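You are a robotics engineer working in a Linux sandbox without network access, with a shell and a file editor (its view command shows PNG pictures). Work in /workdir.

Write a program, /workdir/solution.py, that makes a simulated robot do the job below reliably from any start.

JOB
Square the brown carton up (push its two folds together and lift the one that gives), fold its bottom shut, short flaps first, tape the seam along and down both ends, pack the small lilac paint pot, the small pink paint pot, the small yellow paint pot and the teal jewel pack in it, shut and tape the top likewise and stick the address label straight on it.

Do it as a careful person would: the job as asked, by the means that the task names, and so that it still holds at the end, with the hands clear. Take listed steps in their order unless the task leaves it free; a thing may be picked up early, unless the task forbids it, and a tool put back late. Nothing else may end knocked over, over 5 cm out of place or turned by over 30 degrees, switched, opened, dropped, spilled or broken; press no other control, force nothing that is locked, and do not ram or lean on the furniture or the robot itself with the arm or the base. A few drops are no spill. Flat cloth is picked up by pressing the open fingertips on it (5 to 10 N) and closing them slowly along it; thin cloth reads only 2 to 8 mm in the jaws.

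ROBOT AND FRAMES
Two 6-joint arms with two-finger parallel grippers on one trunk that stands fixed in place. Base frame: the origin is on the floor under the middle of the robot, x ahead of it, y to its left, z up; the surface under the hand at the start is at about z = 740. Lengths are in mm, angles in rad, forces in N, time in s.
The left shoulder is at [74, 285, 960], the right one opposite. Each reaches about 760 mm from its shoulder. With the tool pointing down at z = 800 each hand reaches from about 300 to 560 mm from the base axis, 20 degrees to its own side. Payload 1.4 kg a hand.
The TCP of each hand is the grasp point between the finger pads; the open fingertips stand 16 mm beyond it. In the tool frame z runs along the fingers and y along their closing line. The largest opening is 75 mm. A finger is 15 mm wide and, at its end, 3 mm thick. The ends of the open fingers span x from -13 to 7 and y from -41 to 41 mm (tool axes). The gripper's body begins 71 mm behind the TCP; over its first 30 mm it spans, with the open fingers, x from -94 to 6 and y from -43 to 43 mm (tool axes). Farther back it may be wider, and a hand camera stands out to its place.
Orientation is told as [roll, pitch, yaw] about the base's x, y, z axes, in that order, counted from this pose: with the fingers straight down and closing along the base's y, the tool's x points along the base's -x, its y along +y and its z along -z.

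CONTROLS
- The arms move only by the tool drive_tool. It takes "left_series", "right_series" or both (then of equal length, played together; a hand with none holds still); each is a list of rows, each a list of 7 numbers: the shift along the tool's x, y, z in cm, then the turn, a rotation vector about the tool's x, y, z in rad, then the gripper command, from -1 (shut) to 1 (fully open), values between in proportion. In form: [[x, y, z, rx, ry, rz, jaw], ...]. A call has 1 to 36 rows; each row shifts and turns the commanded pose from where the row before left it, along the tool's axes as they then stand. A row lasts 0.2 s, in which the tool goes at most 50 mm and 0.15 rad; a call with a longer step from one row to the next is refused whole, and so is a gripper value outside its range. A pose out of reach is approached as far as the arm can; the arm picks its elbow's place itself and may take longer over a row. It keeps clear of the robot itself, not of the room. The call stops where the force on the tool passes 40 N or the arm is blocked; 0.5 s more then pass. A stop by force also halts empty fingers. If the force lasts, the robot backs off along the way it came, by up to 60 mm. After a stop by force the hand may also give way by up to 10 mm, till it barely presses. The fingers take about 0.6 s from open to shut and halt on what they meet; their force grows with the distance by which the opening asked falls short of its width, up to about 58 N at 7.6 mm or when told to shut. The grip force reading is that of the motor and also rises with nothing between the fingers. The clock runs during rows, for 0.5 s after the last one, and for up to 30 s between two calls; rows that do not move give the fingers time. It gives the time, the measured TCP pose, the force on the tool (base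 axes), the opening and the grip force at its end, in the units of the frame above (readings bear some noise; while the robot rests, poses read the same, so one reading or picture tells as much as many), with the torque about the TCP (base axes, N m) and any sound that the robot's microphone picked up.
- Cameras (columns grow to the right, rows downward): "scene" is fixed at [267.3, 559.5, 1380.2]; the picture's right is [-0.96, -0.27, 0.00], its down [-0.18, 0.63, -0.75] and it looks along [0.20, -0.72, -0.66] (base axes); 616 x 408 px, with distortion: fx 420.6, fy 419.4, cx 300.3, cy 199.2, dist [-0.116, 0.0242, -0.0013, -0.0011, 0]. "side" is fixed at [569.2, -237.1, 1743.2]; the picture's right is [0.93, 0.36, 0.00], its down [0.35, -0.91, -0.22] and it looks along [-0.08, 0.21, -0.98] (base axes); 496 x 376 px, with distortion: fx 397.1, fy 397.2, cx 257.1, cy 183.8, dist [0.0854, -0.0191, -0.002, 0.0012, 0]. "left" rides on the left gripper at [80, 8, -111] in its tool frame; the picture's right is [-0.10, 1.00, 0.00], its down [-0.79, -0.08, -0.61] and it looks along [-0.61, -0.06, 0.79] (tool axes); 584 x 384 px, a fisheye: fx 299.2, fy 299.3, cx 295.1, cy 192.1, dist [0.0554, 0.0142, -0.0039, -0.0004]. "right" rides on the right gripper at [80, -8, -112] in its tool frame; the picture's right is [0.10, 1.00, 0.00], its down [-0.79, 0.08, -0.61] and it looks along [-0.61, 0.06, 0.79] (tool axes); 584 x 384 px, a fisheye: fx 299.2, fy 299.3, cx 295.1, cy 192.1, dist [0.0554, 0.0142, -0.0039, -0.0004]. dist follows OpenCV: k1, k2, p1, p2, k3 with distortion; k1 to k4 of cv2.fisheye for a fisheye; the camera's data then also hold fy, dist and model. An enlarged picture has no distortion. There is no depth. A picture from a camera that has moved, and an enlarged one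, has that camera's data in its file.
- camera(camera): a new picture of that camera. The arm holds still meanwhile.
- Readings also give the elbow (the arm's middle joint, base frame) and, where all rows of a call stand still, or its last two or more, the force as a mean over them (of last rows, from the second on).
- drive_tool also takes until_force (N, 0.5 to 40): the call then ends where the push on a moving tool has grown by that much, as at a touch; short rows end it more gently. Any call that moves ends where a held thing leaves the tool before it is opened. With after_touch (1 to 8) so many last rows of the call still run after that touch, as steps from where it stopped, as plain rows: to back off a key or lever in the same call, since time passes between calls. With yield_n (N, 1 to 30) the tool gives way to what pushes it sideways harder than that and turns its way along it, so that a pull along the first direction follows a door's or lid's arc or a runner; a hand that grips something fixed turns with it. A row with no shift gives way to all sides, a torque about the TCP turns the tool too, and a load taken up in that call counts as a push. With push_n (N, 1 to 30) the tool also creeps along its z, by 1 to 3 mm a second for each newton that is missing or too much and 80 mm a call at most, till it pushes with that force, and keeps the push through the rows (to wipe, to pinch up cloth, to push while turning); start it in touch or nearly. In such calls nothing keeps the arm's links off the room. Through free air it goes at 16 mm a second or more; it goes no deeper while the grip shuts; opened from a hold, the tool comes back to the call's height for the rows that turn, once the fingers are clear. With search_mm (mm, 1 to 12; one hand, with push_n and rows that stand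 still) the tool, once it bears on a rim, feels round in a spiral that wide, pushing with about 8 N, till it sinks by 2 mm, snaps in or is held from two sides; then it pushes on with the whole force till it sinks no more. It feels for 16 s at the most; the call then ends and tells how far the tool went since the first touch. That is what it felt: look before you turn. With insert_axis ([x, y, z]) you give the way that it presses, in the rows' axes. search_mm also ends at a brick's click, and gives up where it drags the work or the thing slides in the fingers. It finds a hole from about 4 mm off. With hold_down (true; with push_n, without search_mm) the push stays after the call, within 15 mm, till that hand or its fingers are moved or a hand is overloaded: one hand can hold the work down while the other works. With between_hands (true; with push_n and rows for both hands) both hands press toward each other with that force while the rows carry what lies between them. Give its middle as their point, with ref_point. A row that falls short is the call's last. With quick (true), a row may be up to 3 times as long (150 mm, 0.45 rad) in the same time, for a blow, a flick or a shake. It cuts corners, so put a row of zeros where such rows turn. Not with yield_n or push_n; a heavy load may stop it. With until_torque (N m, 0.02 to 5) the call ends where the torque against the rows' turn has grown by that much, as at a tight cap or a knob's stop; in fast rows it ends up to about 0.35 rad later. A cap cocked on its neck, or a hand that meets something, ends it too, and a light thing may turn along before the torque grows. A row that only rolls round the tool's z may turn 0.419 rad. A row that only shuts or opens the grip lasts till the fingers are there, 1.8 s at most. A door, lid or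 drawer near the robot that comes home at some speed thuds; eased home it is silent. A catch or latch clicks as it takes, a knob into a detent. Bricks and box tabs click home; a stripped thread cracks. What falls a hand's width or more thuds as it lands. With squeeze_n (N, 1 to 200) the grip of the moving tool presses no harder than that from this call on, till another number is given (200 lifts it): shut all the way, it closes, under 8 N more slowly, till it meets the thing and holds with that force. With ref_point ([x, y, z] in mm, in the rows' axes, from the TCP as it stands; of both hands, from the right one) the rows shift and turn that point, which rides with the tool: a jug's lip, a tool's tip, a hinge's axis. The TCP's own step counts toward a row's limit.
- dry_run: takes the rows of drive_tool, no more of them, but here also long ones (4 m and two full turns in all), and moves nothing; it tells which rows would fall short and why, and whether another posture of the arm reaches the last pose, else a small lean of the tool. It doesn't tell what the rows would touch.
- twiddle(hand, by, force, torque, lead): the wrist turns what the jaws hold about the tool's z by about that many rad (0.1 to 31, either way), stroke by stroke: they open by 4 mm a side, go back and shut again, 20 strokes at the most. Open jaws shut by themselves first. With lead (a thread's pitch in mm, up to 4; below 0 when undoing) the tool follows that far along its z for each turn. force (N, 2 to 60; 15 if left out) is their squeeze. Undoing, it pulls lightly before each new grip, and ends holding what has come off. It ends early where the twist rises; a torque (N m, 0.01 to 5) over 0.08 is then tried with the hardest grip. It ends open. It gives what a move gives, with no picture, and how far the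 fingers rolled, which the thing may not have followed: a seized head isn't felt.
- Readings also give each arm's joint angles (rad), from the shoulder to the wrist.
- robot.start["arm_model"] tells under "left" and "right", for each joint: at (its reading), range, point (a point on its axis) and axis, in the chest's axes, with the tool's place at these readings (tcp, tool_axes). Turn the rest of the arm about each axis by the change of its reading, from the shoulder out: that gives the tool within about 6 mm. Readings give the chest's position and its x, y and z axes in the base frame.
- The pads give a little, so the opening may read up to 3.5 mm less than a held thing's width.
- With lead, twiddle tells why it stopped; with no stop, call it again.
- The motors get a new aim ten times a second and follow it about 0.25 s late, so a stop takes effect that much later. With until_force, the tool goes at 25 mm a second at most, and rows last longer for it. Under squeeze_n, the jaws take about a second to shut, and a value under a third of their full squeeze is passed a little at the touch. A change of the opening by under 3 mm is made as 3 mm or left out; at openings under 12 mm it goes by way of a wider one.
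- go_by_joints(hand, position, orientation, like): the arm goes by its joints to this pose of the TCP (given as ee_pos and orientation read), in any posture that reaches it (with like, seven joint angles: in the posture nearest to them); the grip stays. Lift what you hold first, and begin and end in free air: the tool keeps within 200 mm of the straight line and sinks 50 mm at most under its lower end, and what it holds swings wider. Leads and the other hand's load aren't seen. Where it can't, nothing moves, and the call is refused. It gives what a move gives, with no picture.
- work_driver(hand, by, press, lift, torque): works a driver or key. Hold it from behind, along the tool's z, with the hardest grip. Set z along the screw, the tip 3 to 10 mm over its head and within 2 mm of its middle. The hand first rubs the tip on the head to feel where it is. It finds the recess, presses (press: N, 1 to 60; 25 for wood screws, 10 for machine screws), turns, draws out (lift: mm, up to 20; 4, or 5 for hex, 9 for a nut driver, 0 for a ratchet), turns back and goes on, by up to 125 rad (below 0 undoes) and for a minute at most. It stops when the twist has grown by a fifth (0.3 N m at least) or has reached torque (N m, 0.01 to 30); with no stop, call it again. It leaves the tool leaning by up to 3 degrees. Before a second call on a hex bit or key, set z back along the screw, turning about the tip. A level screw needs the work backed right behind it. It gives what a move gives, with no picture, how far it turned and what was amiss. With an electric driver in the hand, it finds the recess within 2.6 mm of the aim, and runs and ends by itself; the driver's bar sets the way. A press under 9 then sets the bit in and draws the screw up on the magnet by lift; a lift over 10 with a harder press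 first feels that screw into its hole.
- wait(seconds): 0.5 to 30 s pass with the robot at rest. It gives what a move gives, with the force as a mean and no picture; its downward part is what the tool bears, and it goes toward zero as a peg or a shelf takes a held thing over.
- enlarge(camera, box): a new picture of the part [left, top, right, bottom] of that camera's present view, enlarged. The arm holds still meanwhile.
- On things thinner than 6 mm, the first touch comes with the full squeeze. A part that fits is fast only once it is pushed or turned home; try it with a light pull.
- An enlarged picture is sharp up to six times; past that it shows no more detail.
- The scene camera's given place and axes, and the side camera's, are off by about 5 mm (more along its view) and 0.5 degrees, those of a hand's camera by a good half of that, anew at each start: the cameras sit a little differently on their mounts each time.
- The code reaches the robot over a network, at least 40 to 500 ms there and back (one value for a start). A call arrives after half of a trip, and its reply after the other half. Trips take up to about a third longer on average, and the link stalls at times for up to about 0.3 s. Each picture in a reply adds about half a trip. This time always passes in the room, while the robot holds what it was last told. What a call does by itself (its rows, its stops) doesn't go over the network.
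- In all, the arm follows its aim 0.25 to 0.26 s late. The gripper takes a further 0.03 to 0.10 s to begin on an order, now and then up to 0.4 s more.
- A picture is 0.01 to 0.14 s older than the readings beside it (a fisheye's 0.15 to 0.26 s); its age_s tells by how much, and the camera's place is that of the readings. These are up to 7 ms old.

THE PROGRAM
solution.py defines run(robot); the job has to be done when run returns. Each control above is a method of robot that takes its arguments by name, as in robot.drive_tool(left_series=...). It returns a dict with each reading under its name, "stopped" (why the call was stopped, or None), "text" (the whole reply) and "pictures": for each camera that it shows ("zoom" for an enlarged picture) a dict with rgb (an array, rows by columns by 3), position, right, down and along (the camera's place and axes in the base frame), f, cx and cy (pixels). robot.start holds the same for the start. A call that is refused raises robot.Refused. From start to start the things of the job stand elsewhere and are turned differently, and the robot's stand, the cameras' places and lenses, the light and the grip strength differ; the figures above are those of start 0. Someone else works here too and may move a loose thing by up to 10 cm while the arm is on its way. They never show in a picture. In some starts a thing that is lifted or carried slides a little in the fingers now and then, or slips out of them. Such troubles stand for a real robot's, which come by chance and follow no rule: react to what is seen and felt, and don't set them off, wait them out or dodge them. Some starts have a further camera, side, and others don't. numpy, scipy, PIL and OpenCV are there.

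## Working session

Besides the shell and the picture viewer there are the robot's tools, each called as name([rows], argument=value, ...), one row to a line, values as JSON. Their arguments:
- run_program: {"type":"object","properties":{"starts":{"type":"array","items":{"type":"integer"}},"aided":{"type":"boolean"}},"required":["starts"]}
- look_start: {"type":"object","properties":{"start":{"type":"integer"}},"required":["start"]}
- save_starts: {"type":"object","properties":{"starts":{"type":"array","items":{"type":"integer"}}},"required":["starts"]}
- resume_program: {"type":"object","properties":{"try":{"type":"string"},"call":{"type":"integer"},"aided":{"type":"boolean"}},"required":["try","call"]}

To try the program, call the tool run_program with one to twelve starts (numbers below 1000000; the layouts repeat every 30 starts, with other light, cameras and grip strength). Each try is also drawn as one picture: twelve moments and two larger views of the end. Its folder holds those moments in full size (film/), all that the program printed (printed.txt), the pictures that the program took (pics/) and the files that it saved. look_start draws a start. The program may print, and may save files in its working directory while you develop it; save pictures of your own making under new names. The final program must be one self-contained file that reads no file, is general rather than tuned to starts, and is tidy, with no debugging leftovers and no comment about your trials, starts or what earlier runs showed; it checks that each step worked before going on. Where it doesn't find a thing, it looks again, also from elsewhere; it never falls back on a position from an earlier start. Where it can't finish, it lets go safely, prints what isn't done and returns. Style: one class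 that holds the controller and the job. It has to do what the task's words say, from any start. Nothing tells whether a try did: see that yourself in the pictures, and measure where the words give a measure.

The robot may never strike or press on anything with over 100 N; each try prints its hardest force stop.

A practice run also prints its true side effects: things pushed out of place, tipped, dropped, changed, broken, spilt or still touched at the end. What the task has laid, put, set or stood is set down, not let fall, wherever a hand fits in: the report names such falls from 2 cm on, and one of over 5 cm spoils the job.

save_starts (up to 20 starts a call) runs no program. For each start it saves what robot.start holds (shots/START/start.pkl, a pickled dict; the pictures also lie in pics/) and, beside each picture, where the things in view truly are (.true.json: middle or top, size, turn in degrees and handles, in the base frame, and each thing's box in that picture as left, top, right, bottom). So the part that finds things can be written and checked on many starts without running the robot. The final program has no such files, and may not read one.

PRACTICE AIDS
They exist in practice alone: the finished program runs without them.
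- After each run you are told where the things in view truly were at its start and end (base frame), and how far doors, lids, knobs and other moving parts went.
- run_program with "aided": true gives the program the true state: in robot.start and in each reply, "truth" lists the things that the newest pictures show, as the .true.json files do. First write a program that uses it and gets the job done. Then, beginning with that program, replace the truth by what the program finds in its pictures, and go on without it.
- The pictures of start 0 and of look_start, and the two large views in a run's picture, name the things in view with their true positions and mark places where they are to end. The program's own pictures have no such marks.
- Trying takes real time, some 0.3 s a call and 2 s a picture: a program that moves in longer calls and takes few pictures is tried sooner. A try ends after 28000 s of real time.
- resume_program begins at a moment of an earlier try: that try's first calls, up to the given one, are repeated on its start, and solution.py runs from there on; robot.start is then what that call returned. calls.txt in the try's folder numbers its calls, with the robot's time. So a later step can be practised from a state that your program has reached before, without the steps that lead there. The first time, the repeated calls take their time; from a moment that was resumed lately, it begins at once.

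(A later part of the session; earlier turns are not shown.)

```bash
cd /workdir; cat src/m_job.py src/z_run.py; cat dev/tail.py; cat dev/sm.sh
```

```text
    # ------------------------------------------------------------ the whole job

    def prepare(self):
        """Calibrate the arms and cameras, and find everything."""
        if self.table is None or not self.places:
            self.begin()
            shots = self.survey()
            self.swing_to(**PARK)
            self.calibrate(shots)
            self.map_table(shots)
        for name in ('blank', 'tape gun', 'label', *GOODS):
            if name not in self.places:
                self.seek(name)
        self.gun_home = self.places['tape gun']

    def withdraw(self):
        """Stop pressing, set down what the hands hold, and take them clear."""
        self.move(**dict.fromkeys(HANDS, Way(force=STILL)), hold=2)
        if self.cargo['left'] is not None:
            self.stand_by('right')
            self.lay_gun(self.gun_rest or self.gun_home)
        if self.held:
            self.set_down()
        for h in HANDS:
            self.stand_by(h)

    def work(self):
        """Do the steps in turn; after a setback, withdraw and take the step up again where it stands."""
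        steps = {'find the things': self.prepare,
                 'square the carton up': self.erect,
                 'shut and tape the bottom': lambda: self.close(self.turning(), 50),
                 'turn the carton over': self.flip,
                 'pack the goods': self.pack,
                 'shut and tape the top': lambda: self.close(self.labelling()),
                 'stick the label on': self.stick_label,
                 'put the tape gun back': self.return_gun}
        undone = []
        for what, step in steps.items():
            if undone and (step != self.return_gun or self.gun_rest is None) or not self.persist(what, step):
                undone.append(what)
        self.persist('take the hands clear', self.withdraw)
        print('Not done: ' + ', '.join(undone) if undone else 'The parcel is packed, taped and labelled.')

    def persist(self, what, step, tries=3):
        for attempt in range(tries):
            try:
                if attempt:
                    self.withdraw()
                step()
                return True
            except (Trouble, self.robot.Refused) as trouble:
                print(f'Trying to {what}: {trouble}')
        return False


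def run(robot):
    Packer(robot).work()


# ================================================================ DEV ONLY
import pickle, re, sys, os, time, traceback
np.set_printoptions(precision=1, suppress=True, linewidth=170)
LOG = open('log.txt', 'a')
def log(*a): print(*a, file=LOG, flush=True)
class Dev(Packer):
    n = 0; T = {}; verbose = False
    def call(s, control, **k):
        r = super().call(control, **k); s.n += 1
        s.T = dict(s.T, **{t['name']: t for t in r.get('truth', [])}); s.fresh = {t['name']: t for t in r.get('truth', [])}
        if 'left_ee_pos' in r:
            notes = [l for l in r['text'].split('\n') if l.strip() and not re.match(r'(t:|left_|right_|chest|left joints|right joints|pictures|hardest|stops so)', l)]
            if (notes or r['stopped']) and not (len(notes) == 1 and 'rip' in notes[0]): log(f'#{s.n} note:', repr(r['stopped']), *notes)
        return r
    def move(s, left=None, right=None, **k):
        st = super().move(left, right, **k)
        if s.verbose: s.report(*[h for h, w in zip(HANDS, (left, right)) if w is not None])
        return st
    def look(s, name):
        v = super().look(name); os.makedirs('views', exist_ok=True); keep(f'views/{s.n:03d}_{name}', (v, s.fresh)); return v
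    def report(s, *hands):
        for h in hands:
            p, R = s.pose(h); log(f'#{s.n}', h[0], 'at', p, 'err', p - s.goal[h].p, 'rot', np.degrees(rot_vector(R @ s.goal[h].R.T)), 'F', vec(s.reply.get(h + '_mean force', s.reply[h + '_ft_force'])), 'w', s.width(h))
    def save(s, name=''):
        d = {k: v for k, v in s.__dict__.items() if k not in ('robot', 'reply', 'spy', 'move')}
        pickle.dump(pack(d), open(f'st_{s.n}.pkl', 'wb')); log('== saved', name, 'at call', s.n, 't', s.reply['t'])
    def restore(s, run, n): s.__dict__.update(unpack(pickle.load(open(f'/workdir/runs/{run}/st_{n}.pkl', 'rb'))))
    def bl(s, *a):
        T = getattr(s, 'fresh', {}); o = ''
        for n, t in sorted(T.items(), key=lambda x: x[0].split()[::-1]):
            if 'now' in t and abs(t['now']) > 1.5 and not (n.endswith('wall') and abs(t['now'] - 90) < 3): o += ' ' + ''.join(w[0] for w in n.split()[2:]).rstrip('f') + '=%d' % t['now']
        t = T.get('brown carton inside'); c = T.get('brown carton')
        log(f'#{s.n}', *a, 'T:', o, t and (t['top'], t['yaw']), c and c.get('tilt'))
def pack(x):
    if isinstance(x, tuple) and hasattr(x, '_fields'): return ('__nt__', type(x).__name__, [pack(v) for v in x])
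    if isinstance(x, dict): return {k: pack(v) for k, v in x.items()}
    if isinstance(x, (list, tuple)): return type(x)(pack(v) for v in x)
    return x
def unpack(x):
    if isinstance(x, tuple) and len(x) == 3 and isinstance(x[0], str) and x[0] == '__nt__': return globals()[x[1]](*[unpack(v) for v in x[2]])
    if isinstance(x, dict): return {k: unpack(v) for k, v in x.items()}
    if isinstance(x, (list, tuple)): return type(x)(unpack(v) for v in x)
    return x
def keep(name, x): pickle.dump(pack(x), open(name + '.pkl', 'wb'))
def fetch(f): return unpack(pickle.load(open(f, 'rb')))
def resume(robot, run=None, n=0):
    s = Dev.__new__(Dev); s.robot = robot; s.reply = robot.start
    s.contact = dict.fromkeys(HANDS, 10 * UP); s.cargo = dict.fromkeys(HANDS); s.things = {}
    if run: s.restore(run, n); return s
    shots, s.mount, s.T, s.fixed = fetch('/workdir/runs/040_start24/shots.pkl'); s.error, s.clear = fetch('/workdir/v/err24.pkl')
    s.command, s.bias, s.load, s.n = {}, {}, dict.fromkeys(HANDS), n; s.goal = {h: Way(jaw=robot.start[h + '_width']) for h in HANDS}
    for h in HANDS:
        s.call('go_by_joints', hand=h, position=s.reply[h + '_ee_pos'], orientation=s.reply[h + '_orientation'])
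    for h in HANDS: s.adopt(h)
    return s
def zoom(s, name, P, w=80):
    v = s.__dict__.setdefault('fx', {}).get(name) if name in s.fixed else None
    if v is None: v = s.fx[name] = s.look(name)
    hh, ww = v.rgb.shape[:2]; u, t = project(v, P); u = np.clip(u, w, ww - w); t = np.clip(t, w * hh / ww, hh - w * hh / ww)
    return s.call('enlarge', camera=name, box=[int(u - w), int(t - w * hh / ww), int(u + w), int(t + w * hh / ww)])['pictures']['zoom']
def boxT(s):
    t = s.T.get('brown carton inside'); return vec(t['top']), t['yaw']
def marg(h, ways): return min(inverse(h, w[0], w[1])[1] for w in ways)
def peek(s, hand, P, d, az, tilt, roll=0):
    "hand pose whose camera has P a little above its picture centre, d away"
    R = aim(az, tilt, roll); o, A = s.mount[hand]
    return Way(vec(P) - R @ (A @ unit(vec(0, -.3, 1))) * d - R @ o, R, OPEN)
def ortho(v, o, G, x0, x1, y0, y1, z, k=.5):
    "plane z of frame (o,G); x to the right, y up; ticks every 10/50"
    im = lookup(v.rgb, project(v, grid(o + G @ vec(x0, y1, z), G[:, 0] * k, -G[:, 1] * k, (x1 - x0) / k, (y1 - y0) / k)), cv2.INTER_CUBIC).copy()
    for x in range(-(-x0 // 10) * 10, x1, 10):
        for y in range(-(-y0 // 10) * 10, y1, 10):
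            cv2.circle(im, (int((x - x0) / k), int((y1 - y) / k)), 1 if x % 50 == 0 and y % 50 == 0 else 0, (255, 255, 0), -1)
        if x % 50 == 0: cv2.putText(im, str(x), (int((x - x0) / k) - 8, 10), 0, .33, (255, 255, 255))
    for y in range(-(-y0 // 50) * 50, y1, 50): cv2.putText(im, str(y), (0, int((y1 - y) / k) + 3), 0, .33, (255, 255, 255))
    return im
def show(ims, cols=2, name='a'):
    h, w = max(i.shape[0] for i in ims), max(i.shape[1] for i in ims); W = np.zeros((h * -(-len(ims) // cols), w * cols, 3), np.uint8)
    for k, i in enumerate(ims): W[k // cols * h:k // cols * h + i.shape[0], k % cols * w:k % cols * w + i.shape[1]] = i if i.ndim == 3 else i[..., None]
    cv2.imwrite(f'/workdir/v/{name}.png', W[:, :, ::-1])
def truth_of(T, name):
    try:
        if name == 'tape gun':
            t = T['red tape gun']; return vec(t['centre']) + turn('z', t['yaw']) @ vec(141.5, -50, 0), t['yaw']
        if name == 'label': t = T['address label']; return vec(t['centre']), t['yaw'] + 90
        if name == 'blank': t = T['brown carton']; return vec(t['centre']), t['yaw'] + 180
        if name == 'carton': t = T['brown carton inside']; return vec(t['top']), t['yaw']
        t = [v for k, v in T.items() if k.endswith(name.replace(' pot', ' paint pot'))][0]; return vec(t['centre']), t['yaw']
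    except Exception: return None
def brief(a):
    if isinstance(a, Place): return '(%.0f %.0f %.0f°)' % (*a.at[:2], a.yaw)
    if isinstance(a, (float, np.floating)): return '%.0f' % a
    return str(a) if isinstance(a, (str, int)) else None
def traced(name):
    f = getattr(Packer, name)
    def g(s, *a, **k):
        s.depth = getattr(s, 'depth', 0) + 1; log(f'#{s.n} t{s.reply["t"]:.0f}', '>' * s.depth, name, *filter(None, map(brief, a)))
        try: r = f(s, *a, **k)
        finally: s.depth -= 1
        if name == 'choose_station': log('    station', brief(r[0]), 'stay' if r[0] is s.places[a[0]] else '' if r[1] is r[0] else 'via ' + brief(r[1]))
        return r
    setattr(Dev, name, g)
def _note(s, name, p):
    if p.doubt is not None and sys._getframe(1).f_code.co_name in ('locate', 'approach', 'seek', 'map_table', 'tell_apart'):
        t = truth_of(getattr(s, 'fresh', {}), name)
        log(f'#{s.n}   saw', name, brief(p), vec(p.shape).round() if len(p.shape) else '', 'm%.2f' % p.match, *(('err', (p.at - t[0])[:2], '%.1f°' % wrap(p.yaw - t[1], 180) * ('pot' not in name)) if t else ()))
        if name in ('blank', 'carton'): s.bl()
    return Packer.note(s, name, p)
Dev.note = _note
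def _follow(s, plan, leg, hands=HANDS, **k):
    st = Packer.follow(s, plan, leg, hands, **k)
    if s.verbose is not None: log(f'#{s.n}   leg', leg, *[f'{h[0]} err {(s.pose(h)[0] - s.goal[h].p).round()} F {vec(s.reply[h + "_ft_force"]).round()} w{s.width(h):.0f}' for h in plan if h in hands], st or '')
    if getattr(s, 'spy', None): s.spy()
    return st
Dev.follow = _follow
for _n in ('choose_station relocate take convey seek inspect slide_blank open_blank tip_up swing_gun grasp_gun bring fold_shorts fold_longs fetch_gun regrip_gun lay_gun tape tape_seam flip pack put_in lower_into withdraw set_down stick_label peel return_gun close').split():
    if hasattr(Packer, _n): traced(_n)
def attempt(s, *steps):
    for step in steps:
        name, *a = step if isinstance(step, tuple) else (step,)
        try: getattr(s, name)(*a); s.depth = 0; s.save(name)
        except Exception as e:
            log(traceback.format_exc()[-900:]); print('FAILED', name, repr(e)); return False
    return True
def started(robot):
    s = Dev(robot); s.prepare(); s.save('mapped'); return s
def _map(s, shots):
    keep('shots', (shots, s.mount, s.T, s.fixed)); Packer.map_table(s, shots)
Dev.map_table = _map
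def again(robot):
    "resume from the newest state saved on this start at this moment"
    import glob
    start = re.search(r'_start(\d+)', os.getcwd()).group(1)
    for f in sorted(glob.glob(f'/workdir/runs/*_start{start}/log.txt'), reverse=True):
        for n, t in re.findall(r'== saved .* at call (\d+) t ([\d.]+)', open(f).read()):
            if -.15 < robot.start['t'] - float(t) < 6:
                s = resume(robot, f.split('/')[-2], int(n)); [s.__dict__.setdefault(k, v) for k, v in dict(gun_rest=None, held=None, label_azimuth=None, taped=None).items()]; s.depth = 0; s.packed = list(s.packed); log('resumed', f, n)
                return s
    raise RuntimeError(f'no state at t {robot.start["t"]}')
def _persist(s, what, step, tries=3):
    def logged():
        try: step()
        except Exception as e:
            log('!! TROUBLE', what, repr(e)[:200], [(f.name, f.lineno) for f in traceback.extract_tb(e.__traceback__) if f.name not in ('g', 'logged', '<lambda>')][-6:]); raise
    if what in getattr(s, 'done', ()): return True
    if getattr(s, 'stop_after', None) in getattr(s, 'done', ()): return True
    ok = Packer.persist(s, what, logged, tries); s.depth = 0
    if ok and 'clear' not in what: s.done = [*getattr(s, 'done', ()), what]; s.save(what.split()[0] + ' ' + what.split()[-1])
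    return ok
Dev.persist = _persist
def _saving(name):
    f = getattr(Dev, name)
    def g(s, *a, **k):
        r = f(s, *a, **k); d = s.depth; s.save(name); s.depth = d; return r
    setattr(Dev, name, g)
for _n in ('fold_shorts', 'fold_longs'): _saving(_n)
STEPS = ['find the things', 'square the carton up', 'shut and tape the bottom', 'turn the carton over', 'pack the goods', 'shut and tape the top', 'stick the label on', 'put the tape gun back']
def carry_on(s, first=None, last=None):
    "first, last: indices into STEPS"
    if first is not None: s.done = STEPS[:first]
    s.stop_after = None if last is None else STEPS[last]; s.work()
def spying(s):
    def spy():
        f = [x.name for x in traceback.extract_stack()]
        if not {'take', 'relocate', 'slide_blank'} & set(f): s.call('camera', camera='side' if 'side' in s.fixed and {'tape_seam', 'put_in'} & set(f) else 'scene'); s.bl()
    s.spy = spy
def _feel(s):
    Packer.feel_gun(s); t = s.fresh.get('red tape gun'); (p, R), (g, A) = s.pose('left'), s.gun_grip
    log(f'#{s.n}   grip', g, 'turned', np.degrees(rot_vector(A @ aim(180, 0).T)), *(('centre err', (p + R @ A.T @ (vec(-141.5, 50, 769) - g) - vec(t['centre']))) if t else ()))
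Dev.feel_gun = _feel
def inside(s):
    t = s.T['brown carton inside']; c, y = vec(t['top']), t['yaw']; Y = s.places['carton'].yaw
    log('   inside', *[f'{n.split()[0]} {((r[0] - c * (1, 1, 0)) @ turn("z", Y + wrap(y - Y, 180))).round()}' + (' %d°' % wrap(r[1] - y, 180)) * ('jewel' in n) for n in s.packed for r in [truth_of(s.T, n)] if r])
def _put(s, *a, f=Dev.put_in):
    f(s, *a)
    if not hasattr(s, 'out'):
        with contextlib.suppress(Exception): inside(s)
        if len(s.packed) != 2: s.save('put')
Dev.put_in = _put
def _roll(s, *stops, **k):
    h = len(s.heard)
    try: return Packer.roll(s, *stops, **k)
    finally:
        A = turn('z', s.seam.yaw).T @ s.pose('left')[1] @ s.gun_grip[1].T
        if s.verbose is not None: log(f'#{s.n}     roll', vec(stops[-1]), 'at', s.roller_at().round(), 'lean %.0f' % math.degrees(math.atan2(-A[0, 0], -A[2, 0])), s.heard[h:].replace('heard: ', ''))
Dev.roll = _roll
def _seam(s, *a, f=Dev.tape_seam):
    try: f(s, *a)
    except Trouble as e: log('!! tape pass failed:', e); raise
Dev.tape_seam = _seam
def rolling_log(s):
    "log the roller in the true carton's frame after each move of the left hand while it tapes"
    def move(left=None, right=None, **k):
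        st = Dev.move(s, left, right, **k); f = [x.name for x in traceback.extract_stack()]
        if left is not None and 'tape_seam' in f and 'approach' not in f and 'travel' not in f:
            if getattr(s, 'zooming', 0): zoom(s, s.zooming, s.pose('left')[0] + s.pose('left')[1] @ s.contact['left'], 50)
            p, R = s.pose('left'); c, yaw = boxT(s); G = turn('z', s.places['carton'].yaw + wrap(yaw - s.places['carton'].yaw, 180)); top = s.places['carton'].shape[0] + 1.7
            A = G.T @ R @ s.gun_grip[1].T
            log(f'#{s.n}     roller', (p + R @ s.contact['left'] - vec(c[0], c[1], top)) @ G, 'lag', s.roller_lag(), 'lean %.0f axis' % math.degrees(math.atan2(-A[0, 0], -A[2, 0])), np.degrees(A[[0, 2], 2]), 'F', (vec(s.reply['left_ft_force']) @ G).round())
        return st
    s.move = move
#!/bin/bash
# sm.sh run... : troubles and notes of runs
for r in "$@"; do echo "=== $r"; grep -E '!!|note:|inside|== saved (square|shut|turn|pack|stick)' /workdir/runs/$r/log.txt | grep -vE "note: None heard: (snap|rip|rip, snap|snap, rip)$" | sed 's/\. / /g; s/\.\]/]/g; s/\[ */[/g; s/  */ /g; s/ at call / /; s/== saved //; s/out of reach, approached as far as the arm can/OOR/' | awk '/inside/{last=$0; next} {if(last!="" && /^pack/){print last; last=""} print}' | cut -c1-${W:-170} | awk '/^(square|shut|turn|pack|stick)/{printf "%s; ", $0; n=1; next} {if(n)print ""; n=0; print} END{if(n)print ""}'; done
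```

```bash
cd /workdir; dev/sm.sh 093_start0 093_start1 093_start4 093_start7 093_start17 093_start21 093_start26
```

```text
=== 093_start0
square up 230 t 381.7; shut bottom 425 t 666.0; turn over 451 t 709.5; 
#484 note: 'stopped in row 1 (right hand): the force on the tool passed its limit at 40 N (the readings are from after the stop); the commanded pose is now the measured o
 inside jewel [-37 -31 760] -5° pink [-26 37 765] lilac [21 37 765] yellow [21 -36 765]
pack goods 721 t 1016.2; shut top 894 t 1267.1; stick on 983 t 1378.9; 
=== 093_start1
square up 145 t 315.5; shut bottom 347 t 634.5; 
#368 note: None right hand OOR: row 7 (row 7: the arm can't take that pose from this posture; short by 9.0 mm and 0.017 rad)
turn over 374 t 683.8; 
 inside jewel [-34 -34 760] -1° pink [-27 37 765] yellow [25 33 765] lilac [27 -36 765]
pack goods 622 t 1012.6; shut top 794 t 1291.8; stick on 838 t 1360.8; 
=== 093_start4
square up 182 t 344.6; shut bottom 385 t 646.8; turn over 411 t 691.3; 
#622 note: 'stopped in row 1 (right hand): the held thing left the tool; the commanded pose is now the measured one' stopped in row 1 (right hand): the held thing left th
#712 note: None right hand OOR: row 1 (row 1: the arm can't take that pose from this posture; short by 0.0 mm and 0.052 rad)
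 inside pink [-29 -34 765] yellow [-18 38 763] jewel [45 29 760] -1° lilac [19 -36 765]
pack goods 759 t 1083.5; shut top 970 t 1372.9; stick on 1015 t 1438.0; 
=== 093_start7
square up 137 t 303.6; shut bottom 341 t 623.9; turn over 367 t 671.3; 
 inside jewel [-37 -34 760] -5° lilac [-17 38 763] yellow [28 35 766] pink [20 -38 765]
pack goods 601 t 966.3; shut top 790 t 1261.0; stick on 834 t 1328.4; 
=== 093_start17
square up 183 t 420.2; shut bottom 381 t 794.0; turn over 407 t 849.9; 
#500 note: None right hand OOR: row 8 (row 8: the arm can't take that pose from this posture; short by 9.0 mm and 0.035 rad)
 inside lilac [-25 -40 765] jewel [-36 37 760] 1° yellow [22 36 765] pink [25 -32 765]
pack goods 631 t 1197.0; shut top 821 t 1553.5; stick on 866 t 1635.1; 
=== 093_start21
square up 184 t 398.2; 
!! TROUBLE shut and tape the bottom Trouble('the long flaps do not fold') [('close', 2133), ('fold_longs', 1839)]
!! tape pass failed: the tape does not stick down the far wall
shut bottom 609 t 1157.5; turn over 635 t 1209.7; 
#735 note: None right hand OOR: row 5 (row 5: the arm can't take that pose from this posture; short by 9.0 mm and 0.052 rad)
 inside jewel [-35 -36 760] 3° lilac [-26 36 765] yellow [21 35 765] pink [23 -36 765]
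pack goods 918 t 1612.2; shut top 1087 t 1917.0; stick on 1151 t 2017.4; 
=== 093_start26
!! TROUBLE square the carton up Trouble('the carton does not square up') [('erect', 1707)]
square up 567 t 845.3; shut bottom 808 t 1195.0; turn over 834 t 1241.1; 
 inside lilac [-30 -40 766] pink [-30 37 765] yellow [17 39 765] jewel [36 -37 761] -4°
pack goods 1091 t 1543.1; shut top 1370 t 1919.2; stick on 1415 t 1984.4; 
```

```bash
cd /workdir; cat src/b_const.py src/c_motion.py
```

```text
# ---------------------------------------------------------------- hands and things

GOODS = ('lilac pot', 'pink pot', 'yellow pot', 'jewel pack')
OPEN = 75.0
FINGERTIPS = vec([7, -38.5, 15.3], [7, 38.5, 15.3])     # as a hand camera sees the open ones
TIP_CORNERS = vec([(x, y, 16) for x in (-4, 7) for y in (-2.5, 2.5)])
CHEST = block(np.zeros(3), np.eye(3), (-200, -440, 780), (168, 440, 865))
SHOULDER = {h: block(BASE[h], np.eye(3), (-52, -52, -100), (52, 52, 70)) for h in HANDS}
PARK = {h: Way(vec(215, 385 * SIDE[h], 1020), aim(0, 12)) for h in HANDS}
SURVEY = {
    'left': [[.43, .52, 1.35, .71, 2.29, -.28], [.65, -.37, 2.29, .6, 2.1, -1.39],
             [.18, .41, 2.66, -1.34, 1.64, -1.84], [-.17, -.12, 1.73, 1.08, 1.18, .99],
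             [.74, -.3, 2.6, .19, 2.13, 1.3], [-.15, .57, 2.24, -.96, .66, 1.5],
             [-.41, -.43, 2.53, .67, .66, -.94], [-.28, .81, 1.29, .96, .31, -.84]],
    'right': [[-.17, .23, 2.06, .7, .53, .36], [.07, .01, 2.75, -.88, .53, 1.69],
              [.59, -.4, 2.08, .74, 1.48, 1.54], [0, 1, .95, 1.09, .37, .18],
              [-.43, -.14, 2.86, -.68, .49, -1.89], [.83, -.01, 2.78, -.66, 2.13, -1.55],
              [-.12, -.2, 1.81, 1.11, 1.12, -1.8], [.4, .47, 1.1, .95, 1.68, -.52]]}
# Spread of the errors: shift and turn of a fixed camera or an arm's base; for an arm also its
# joint offsets and the shift and turn of its camera.
HAND_SPREAD = vec([6] * 3 + [.008, .008, .002] + [.015] * 3 + [.04] * 3 + [3] * 3 + [.005] * 3)
FIXED_SPREAD = vec([7] * 3 + [.009] * 3)


WORK = vec(400, 20)                                     # where both arms work best
PACKING = vec(380, -40)                                 # where the right hand gets upright into the carton
STILL = np.zeros(3)
NOTHING = np.zeros((0, 4))
SLACK = 8                                               # by which the blank slides up to the left fingertip
AMPLE = 14                                              # mm of room that are enough for any move


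def tip_at(point, R, force=STILL, jaw=0):
    return Way(vec(point) - 16 * R[:, 2], R, jaw, vec(force))


def touch(point, R, toward, force=STILL, jaw=0):
    """The way whose fingertip bears on a face at the point, coming at it along toward."""
    weight = np.exp(TIP_CORNERS @ (toward @ R) / 1.5)
    return Way(vec(point) - R @ (weight @ TIP_CORNERS / weight.sum()), R, jaw, vec(force))


def shifted(way, shift, **changes):
    return way._replace(p=way.p + shift, **changes)


def carried(place, ways):
    """Ways given in a thing's frame, in the base frame."""
    G = turn('z', place.yaw)
    return [way._replace(p=place.at + G @ way.p, R=G @ way.R, force=G @ way.force) for way in ways]


def towed(way, start, end, drag=0):
    """Ways that take a hand along with a thing from one place to another, in the frame of the first."""
    shift, swing = (end.at - start.at) @ turn('z', start.yaw), end.yaw - start.yaw
    ways = [carried(Place(shift * share, swing * share), [way])[0] for share in np.linspace(0, 1, 5)]
    return [w._replace(force=w.force + drag * unit(ways[-1].p - way.p + 1e-6)) for w in ways]


def hinged(inward, angle):
    """For a flap folded inward by an angle: the direction from its hinge to its edge, and that of folding on."""
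    sin, cos = math.sin(deg(angle)), math.cos(deg(angle))
    return inward * sin + UP * cos, inward * cos - UP * sin


def beside(R, out):
    """Whether a shut hand with its fingertip on a wall keeps clear of that wall."""
    spheres = gripper(0)
    points = (spheres[:, :3] - 16 * UP) @ R.T
    return (points @ out - spheres[:, 3] + 7 > .12 * norm(points)).all()


class Trouble(Exception):
    """A step cannot be done."""


class Packer:
    """The controller and the job."""

    def __init__(self, robot):
        self.robot = robot
        self.reply = robot.start
        self.fixed = [name for name in robot.start['pictures'] if name not in HANDS]
        self.error = {name: np.zeros(18 if name in HANDS else 6) for name in (*HANDS, *self.fixed)}
        self.mount, self.clear, self.command, self.goal, self.bias = {}, {}, {}, {}, {}
        self.load = dict.fromkeys(HANDS)
        self.contact = dict.fromkeys(HANDS, 10 * UP)
        self.cargo = dict.fromkeys(HANDS)
        self.places, self.things, self.packed, self.heard = {}, {}, [], ''
        self.gun_grip, self.gun_home, self.gun_rest = GUN_GRIP, None, None
        self.table = self.held = self.hold = self.label_azimuth = None
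        self.seam, self.stop, self.steer, self.taped = None, None, 0, None
        self.effort = 1.1
        for hand in HANDS:
            p, R = self.reading(hand)
            view = make_view(hand, robot.start['pictures'][hand])
            self.mount[hand] = (view.at - p) @ R, R.T @ view.R
            self.goal[hand] = Way(jaw=OPEN)
            self.adopt(hand)

    # ------------------------------------------------------------ motion

    def call(self, control, **arguments):
        reply = getattr(self.robot, control)(**arguments)
        if 'left_ee_pos' in reply:
            self.reply = reply
            self.heard += ''.join(line for line in reply['text'].splitlines() if line.startswith('heard'))
        return reply

    def reading(self, hand):
        angles = Rotation.from_euler('xyz', self.reply[hand + '_orientation'])
        return vec(self.reply[hand + '_ee_pos']), angles.as_matrix() @ FINGERS_DOWN

    def width(self, hand):
        return self.reply[hand + '_width']

    def joints(self, hand):
        """The joints as read, and the torques that they bear."""
        q = inverse(hand, *self.reading(hand))[0]
        beyond = inverse(hand, *self.command[hand])[0] - q
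        return q, own_weight(chain(hand, q)) + GAIN * (beyond - np.clip(beyond, -FRICTION, FRICTION) * .7)

    @staticmethod
    def deviation(error, torque):
        """True joint angles less those read."""
        return error[6:12] - FLEX * torque - PLAY * np.tanh(torque / GAIN / .01)

    def true_pose(self, hand, joints, error):
        p, R = chain(hand, joints[0] + self.deviation(error, joints[1]))[:2]
        return BASE[hand] + error[:3] + rot(error[3:6]) @ (p - BASE[hand]), rot(error[3:6]) @ R

    def pose(self, hand):
        return self.true_pose(hand, self.joints(hand), self.error[hand])

    def solve(self, hand, pose):
        """The true joint angles for a pose, and their margin."""
        shift, tilt = self.error[hand][:3], rot(self.error[hand][3:6])
        return inverse(hand, BASE[hand] + (pose[0] - BASE[hand] - shift) @ tilt, tilt.T @ pose[1])

    def adopt(self, hand, known=True):
        """Take the place where a hand stands as its goal; unless it is known to be so, command it first."""
        self.command[hand] = self.reading(hand)
        if not known:
            with contextlib.suppress(self.robot.Refused):
                self.call('go_by_joints', hand=hand, position=self.reply[hand + '_ee_pos'],
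                          orientation=self.reply[hand + '_orientation'])
        self.bias[hand] = np.zeros(6)
        self.goal[hand] = Way(*self.pose(hand), self.goal[hand].jaw, np.zeros(3))

    def order(self, hand, q, bias, force):
        """The pose to command so that the arm truly stands at q while it exerts the force."""
        c = chain(hand, q)
        torque = joint_torque(c, c.p + c.R @ self.contact[hand], force)
        if self.load[hand]:
            weight, centre = self.load[hand]
            torque = torque + joint_torque(c, c.p + c.R @ centre, weight * UP)
        q = q + bias + torque / GAIN - self.deviation(self.error[hand], own_weight(c) + torque)
        return chain(hand, np.clip(q, Q_MIN + .004, Q_MAX - .004))[:2]

    @staticmethod
    def between(hand, a, b, count, by_joints=False):
        """So many even steps from pose a to pose b."""
        shares = np.arange(1, count + 1) / count
        if by_joints:
            qa, qb = inverse(hand, *a[:2])[0], inverse(hand, *b[:2])[0]
            return [chain(hand, qa + (qb - qa) * s)[:2] for s in shares[:-1]] + [tuple(b[:2])]
        w = rot_vector(a[1].T @ b[1])
        return [(a[0] + (b[0] - a[0]) * s, a[1] @ rot(w * s)) for s in shares]

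    @staticmethod
    def stride(a, b, step, swing):
        return max(norm(b[0] - a[0]) / step, norm(rot_vector(a[1].T @ b[1])) / swing)

    def move(self, left=None, right=None, step=25, swing=.1, by_joints=False, hold=0, **options):
        """Lead the hands together through their waypoints; returns why they stopped, if they did."""
        routes = {h: w if isinstance(w, list) else [w] for h, w in zip(HANDS, (left, right)) if w is not None}
        paths = {h: [self.goal[h]] for h in routes}
        for i in range(max(map(len, routes.values()))):
            ends = {h: Way(*(old if new is None else new
                             for new, old in zip(Way(*route[min(i, len(route) - 1)]), paths[h][-1])))
                    for h, route in routes.items()}
            count = max(1, *(math.ceil(norm(ends[h].force - paths[h][-1].force) / 3) for h in routes))
            while True:
                legs = {h: self.between(h, paths[h][-1], ends[h], count, by_joints) for h in routes}
                excess = max(self.stride(a, b, step, swing)
                             for h in routes for a, b in zip([paths[h][-1]] + legs[h], legs[h]))
                if excess <= 1.001:
                    break
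                count = max(count + 1, int(count * excess))
            for h in routes:
                forces = np.linspace(paths[h][-1].force, ends[h].force, count + 1)[1:]
                paths[h] += [Way(*pose, ends[h].jaw, force) for pose, force in zip(legs[h], forces)]
        plans = {}
        for h, path in paths.items():
            path += [path[-1]] * hold
            solved = [self.solve(h, way) for way in path]
            if min(margin for _, margin in solved[1:]) < min(solved[0][1], 0) - .06:
                raise Trouble(f'a pose is out of the {h} arm\'s reach')
            bias, plans[h] = self.bias[h], []
            for (before, _), (q, _), way in zip(solved, solved[1:], path[1:]):
                bias = np.clip(bias + 4 * (q - before), np.minimum(bias, -FRICTION), np.maximum(bias, FRICTION))
                plans[h].append((self.order(h, q, bias, way.force), way, bias))
        return self.play(plans, **options)

    def play(self, plans, **options):
        """Send planned commands as rows, in as many calls as they take."""
        rows, states = {h: [] for h in plans}, {h: [] for h in plans}
        now = dict(self.command)
        for steps in zip(*plans.values()):
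            count = 1 + int(max(self.stride(now[h], step[0], 49, .147) for h, step in zip(plans, steps)))
            for h, (command, way, bias) in zip(plans, steps):
                for pose in self.between(h, now[h], command, count):
                    p, R = now[h]
                    rows[h].append(np.r_[(pose[0] - p) @ R / 10, rot_vector(R.T @ pose[1]),
                                         np.clip(2 * way.jaw / OPEN - 1, -1, 1)].tolist())
                    states[h].append((pose, way, bias))
                    now[h] = pose
        for first in range(0, len(rows[h]), 36):
            reply = self.call('drive_tool', **{h + '_series': rows[h][first:first + 36] for h in plans}, **options)
            for h in plans:
                self.command[h], self.goal[h], self.bias[h] = states[h][first:first + 36][-1]
            known = 'commanded pose is now' in reply['text']
            if reply['stopped'] or known or 'out of reach' in reply['text']:
                for h in plans:
                    self.adopt(h, known)
                return reply['stopped'] or 'ended early'
        return None

    def settle(self, *hands, tolerance=1.5, tries=2):
        """Work off what friction leaves between free hands and their goals."""
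        for _ in range(tries):
            plans = {}
            for h in hands:
                way, pose = self.goal[h], self.pose(h)
                if self.stride(pose, way, tolerance, .012) > 1:
                    q, bias = self.solve(h, way)[0], self.bias[h]
                    lack = q - self.solve(h, pose)[0]
                    bias = bias + np.clip(3 * lack, np.minimum(-FRICTION - bias, lack), np.maximum(FRICTION - bias, lack))
                    bias = np.clip(bias, -4 * FRICTION, 4 * FRICTION)
                    plans[h] = [(self.order(h, q, bias, way.force), way, bias)] * 2
            if not plans:
                return
            self.play(plans)

    def swing_to(self, left=None, right=None, hold=0):
        return self.move(left, right, step=45, swing=.14, by_joints=True, hold=hold)

    def spheres(self, hand, q, way=Way(), true=True):
        """Spheres that cover an arm in a posture: as it truly stands, or as its controller takes it to."""
        jaw, error = self.goal[hand].jaw if way.jaw is None else way.jaw, self.error[hand]
        if not true:
            return body(chain(hand, q - error[6:12]), jaw)
        spheres = body(chain(hand, q), jaw, self.cargo[hand] if way.cargo is None else way.cargo)
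        spheres[:, :3] = BASE[hand] + error[:3] + (spheres[:, :3] - BASE[hand]) @ rot(error[3:6]).T
        return spheres

    def gaps(self, hand, q, way, ignore=()):
        """Room (mm) that a posture leaves to the table, the chest, its own upper arm, the other arm and each thing."""
        def to_robot(spheres, true):
            tool, arm = np.split(spheres, [-len(ARM)])
            theirs = None if other in ignore else self.spheres(other, self.solve(other, self.goal[other])[0], true=true)
            return vec(clearance(spheres, CHEST).min() + 3 + 5 * true, min(clearance(tool, SHOULDER[hand]).min() + 8, apart(tool, arm[:6])),
                       math.inf if theirs is None else apart(spheres, theirs) - (8 if true else 20))

        other, own = HANDS[hand == 'left'], self.spheres(hand, q, way)
        robot = to_robot(own, True)
        if robot.min() < 45:
            robot = np.minimum(robot, to_robot(self.spheres(hand, q, way, False), False))
        heights = own[:, 2] - own[:, 3] - TABLE
        if 'table' in ignore:
            heights[:2 * len(FINGER)] += 28
            heights[2 * len(FINGER) + len(PALM):-len(ARM)] += 28
        return np.r_[heights.min(), robot, room(own, [b for name, blocks in self.things.items() if name not in ignore for b in blocks])]

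    def ease(self, hand, ways, ignore=(), floor=-math.inf):
        """The least room that some poses leave, with 0.01 rad to a joint's limit counted as 1 mm.

        It is not worked out in full once it falls to the floor.
        """
        least, postures = math.inf, []
        for way in ways:
            q, margin = self.solve(hand, way)
            least = min(least, 100 * margin - 100 * (margin < 0))
            postures.append(q)
            if least <= floor:
                return least
        for q, way in zip(postures, ways):
            least = min(least, self.gaps(hand, q, way, ignore).min())
            if least <= floor:
                break
        return least

    def route(self, hand, way, shyness=.1):
        """Waypoints that lead a hand to a pose round everything known; it draws away from what its ends are close to."""
        now = self.goal[hand]
        wide = Way(jaw=max(now.jaw, way.jaw or 0))
        start, end = self.solve(hand, now)[0], self.solve(hand, way)[0]
        ends = [(q, self.gaps(hand, q, wide) - 3) for q in (start, end)]

        def span(a, b):
            return abs((b - a) * vec(400, 400, 400, 240, 200, 160)).max()

        def fits(q):
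            need = np.min([gaps + shyness * max(span(q, at) - 25, 0) for at, gaps in ends], 0)
            outreach = (chain(hand, q).origins[4] - BASE[hand]) @ heading(-SIDE[hand] * math.degrees(q[0]))
            return outreach > 70 and (self.gaps(hand, q, wide) >= np.minimum(need, 22)).all()

        def free(a, b):
            return all(fits(a + (b - a) * share) for share in (np.arange(2 + span(a, b) // 12) * .618 + .5) % 1)

        def pose_of(q):
            return Way(*self.true_pose(hand, (q, np.zeros(6)), np.r_[self.error[hand][:6], np.zeros(6)]), way.jaw)

        if free(start, end):
            return [way]
        rng = np.random.default_rng(0)
        seen = [start], [end]
        lifted = [self.solve(hand, shifted(pose, lift * UP))[0] for lift in (70, 140, 220, 300) for pose in (now, way)]
        for k in range(400 if shyness else 1500):
            q = (start, end, (start + end) / 2)[k % 3] + rng.normal(size=6) * min(.15 + k / 300, .9) + vec(0, -.2, 0, 0, 0, 0)
            q = np.clip(lifted[k] if k < len(lifted) else q, Q_MIN + .1, Q_MAX - .1)
            if not fits(q) or norm(self.solve(hand, pose_of(q))[0] - q) > .1:
                continue
            for side in (0, 1):
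                if free(seen[side][0], q):
                    for mate in sorted(seen[1 - side], key=lambda m: norm(m - q) + norm(m - seen[1 - side][0]))[:4]:
                        if free(q, mate):
                            vias = (mate, q) if side else (q, mate)
                            return [pose_of(via) for via in vias if via is not start and via is not end] + [way]
                    seen[side].append(q)
        if shyness:
            return self.route(hand, way, 0)
        raise Trouble(f'the {hand} arm finds no way round the things on the table')

    def travel(self, hold=0, **ways):
        """Take one hand after the other to its pose, first the one whose pose is freer of the other arm."""
        leeway = {hand: self.gaps(hand, self.solve(hand, way)[0], way)[3] for hand, way in ways.items()}
        order = sorted(ways, key=leeway.get, reverse=True)
        if leeway[order[0]] < 12 and len(order) > 1:
            self.stand_by(order[1])
        for hand in order:
            for shyness in (.1, .3, .5):
                if not self.swing_to(**{hand: self.route(hand, ways[hand], shyness)}, hold=hold):
                    break
            else:
                raise Trouble(f'the {hand} arm is held up on its way')

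    def stand_by(self, hand):
        if self.stride(self.goal[hand], PARK[hand], 20, .2) > 1:
            self.travel(**{hand: PARK[hand]._replace(jaw=OPEN if self.cargo[hand] is None else 0)})

    def grip(self, hand, jaw, **options):
        return self.move(**{hand: Way(jaw=jaw)}, hold=4, **options)

    def begin(self):
        """Make the commanded poses known, then clear the table's view."""
        for h in HANDS:
            self.adopt(h, False)
        self.swing_to(**PARK)
```

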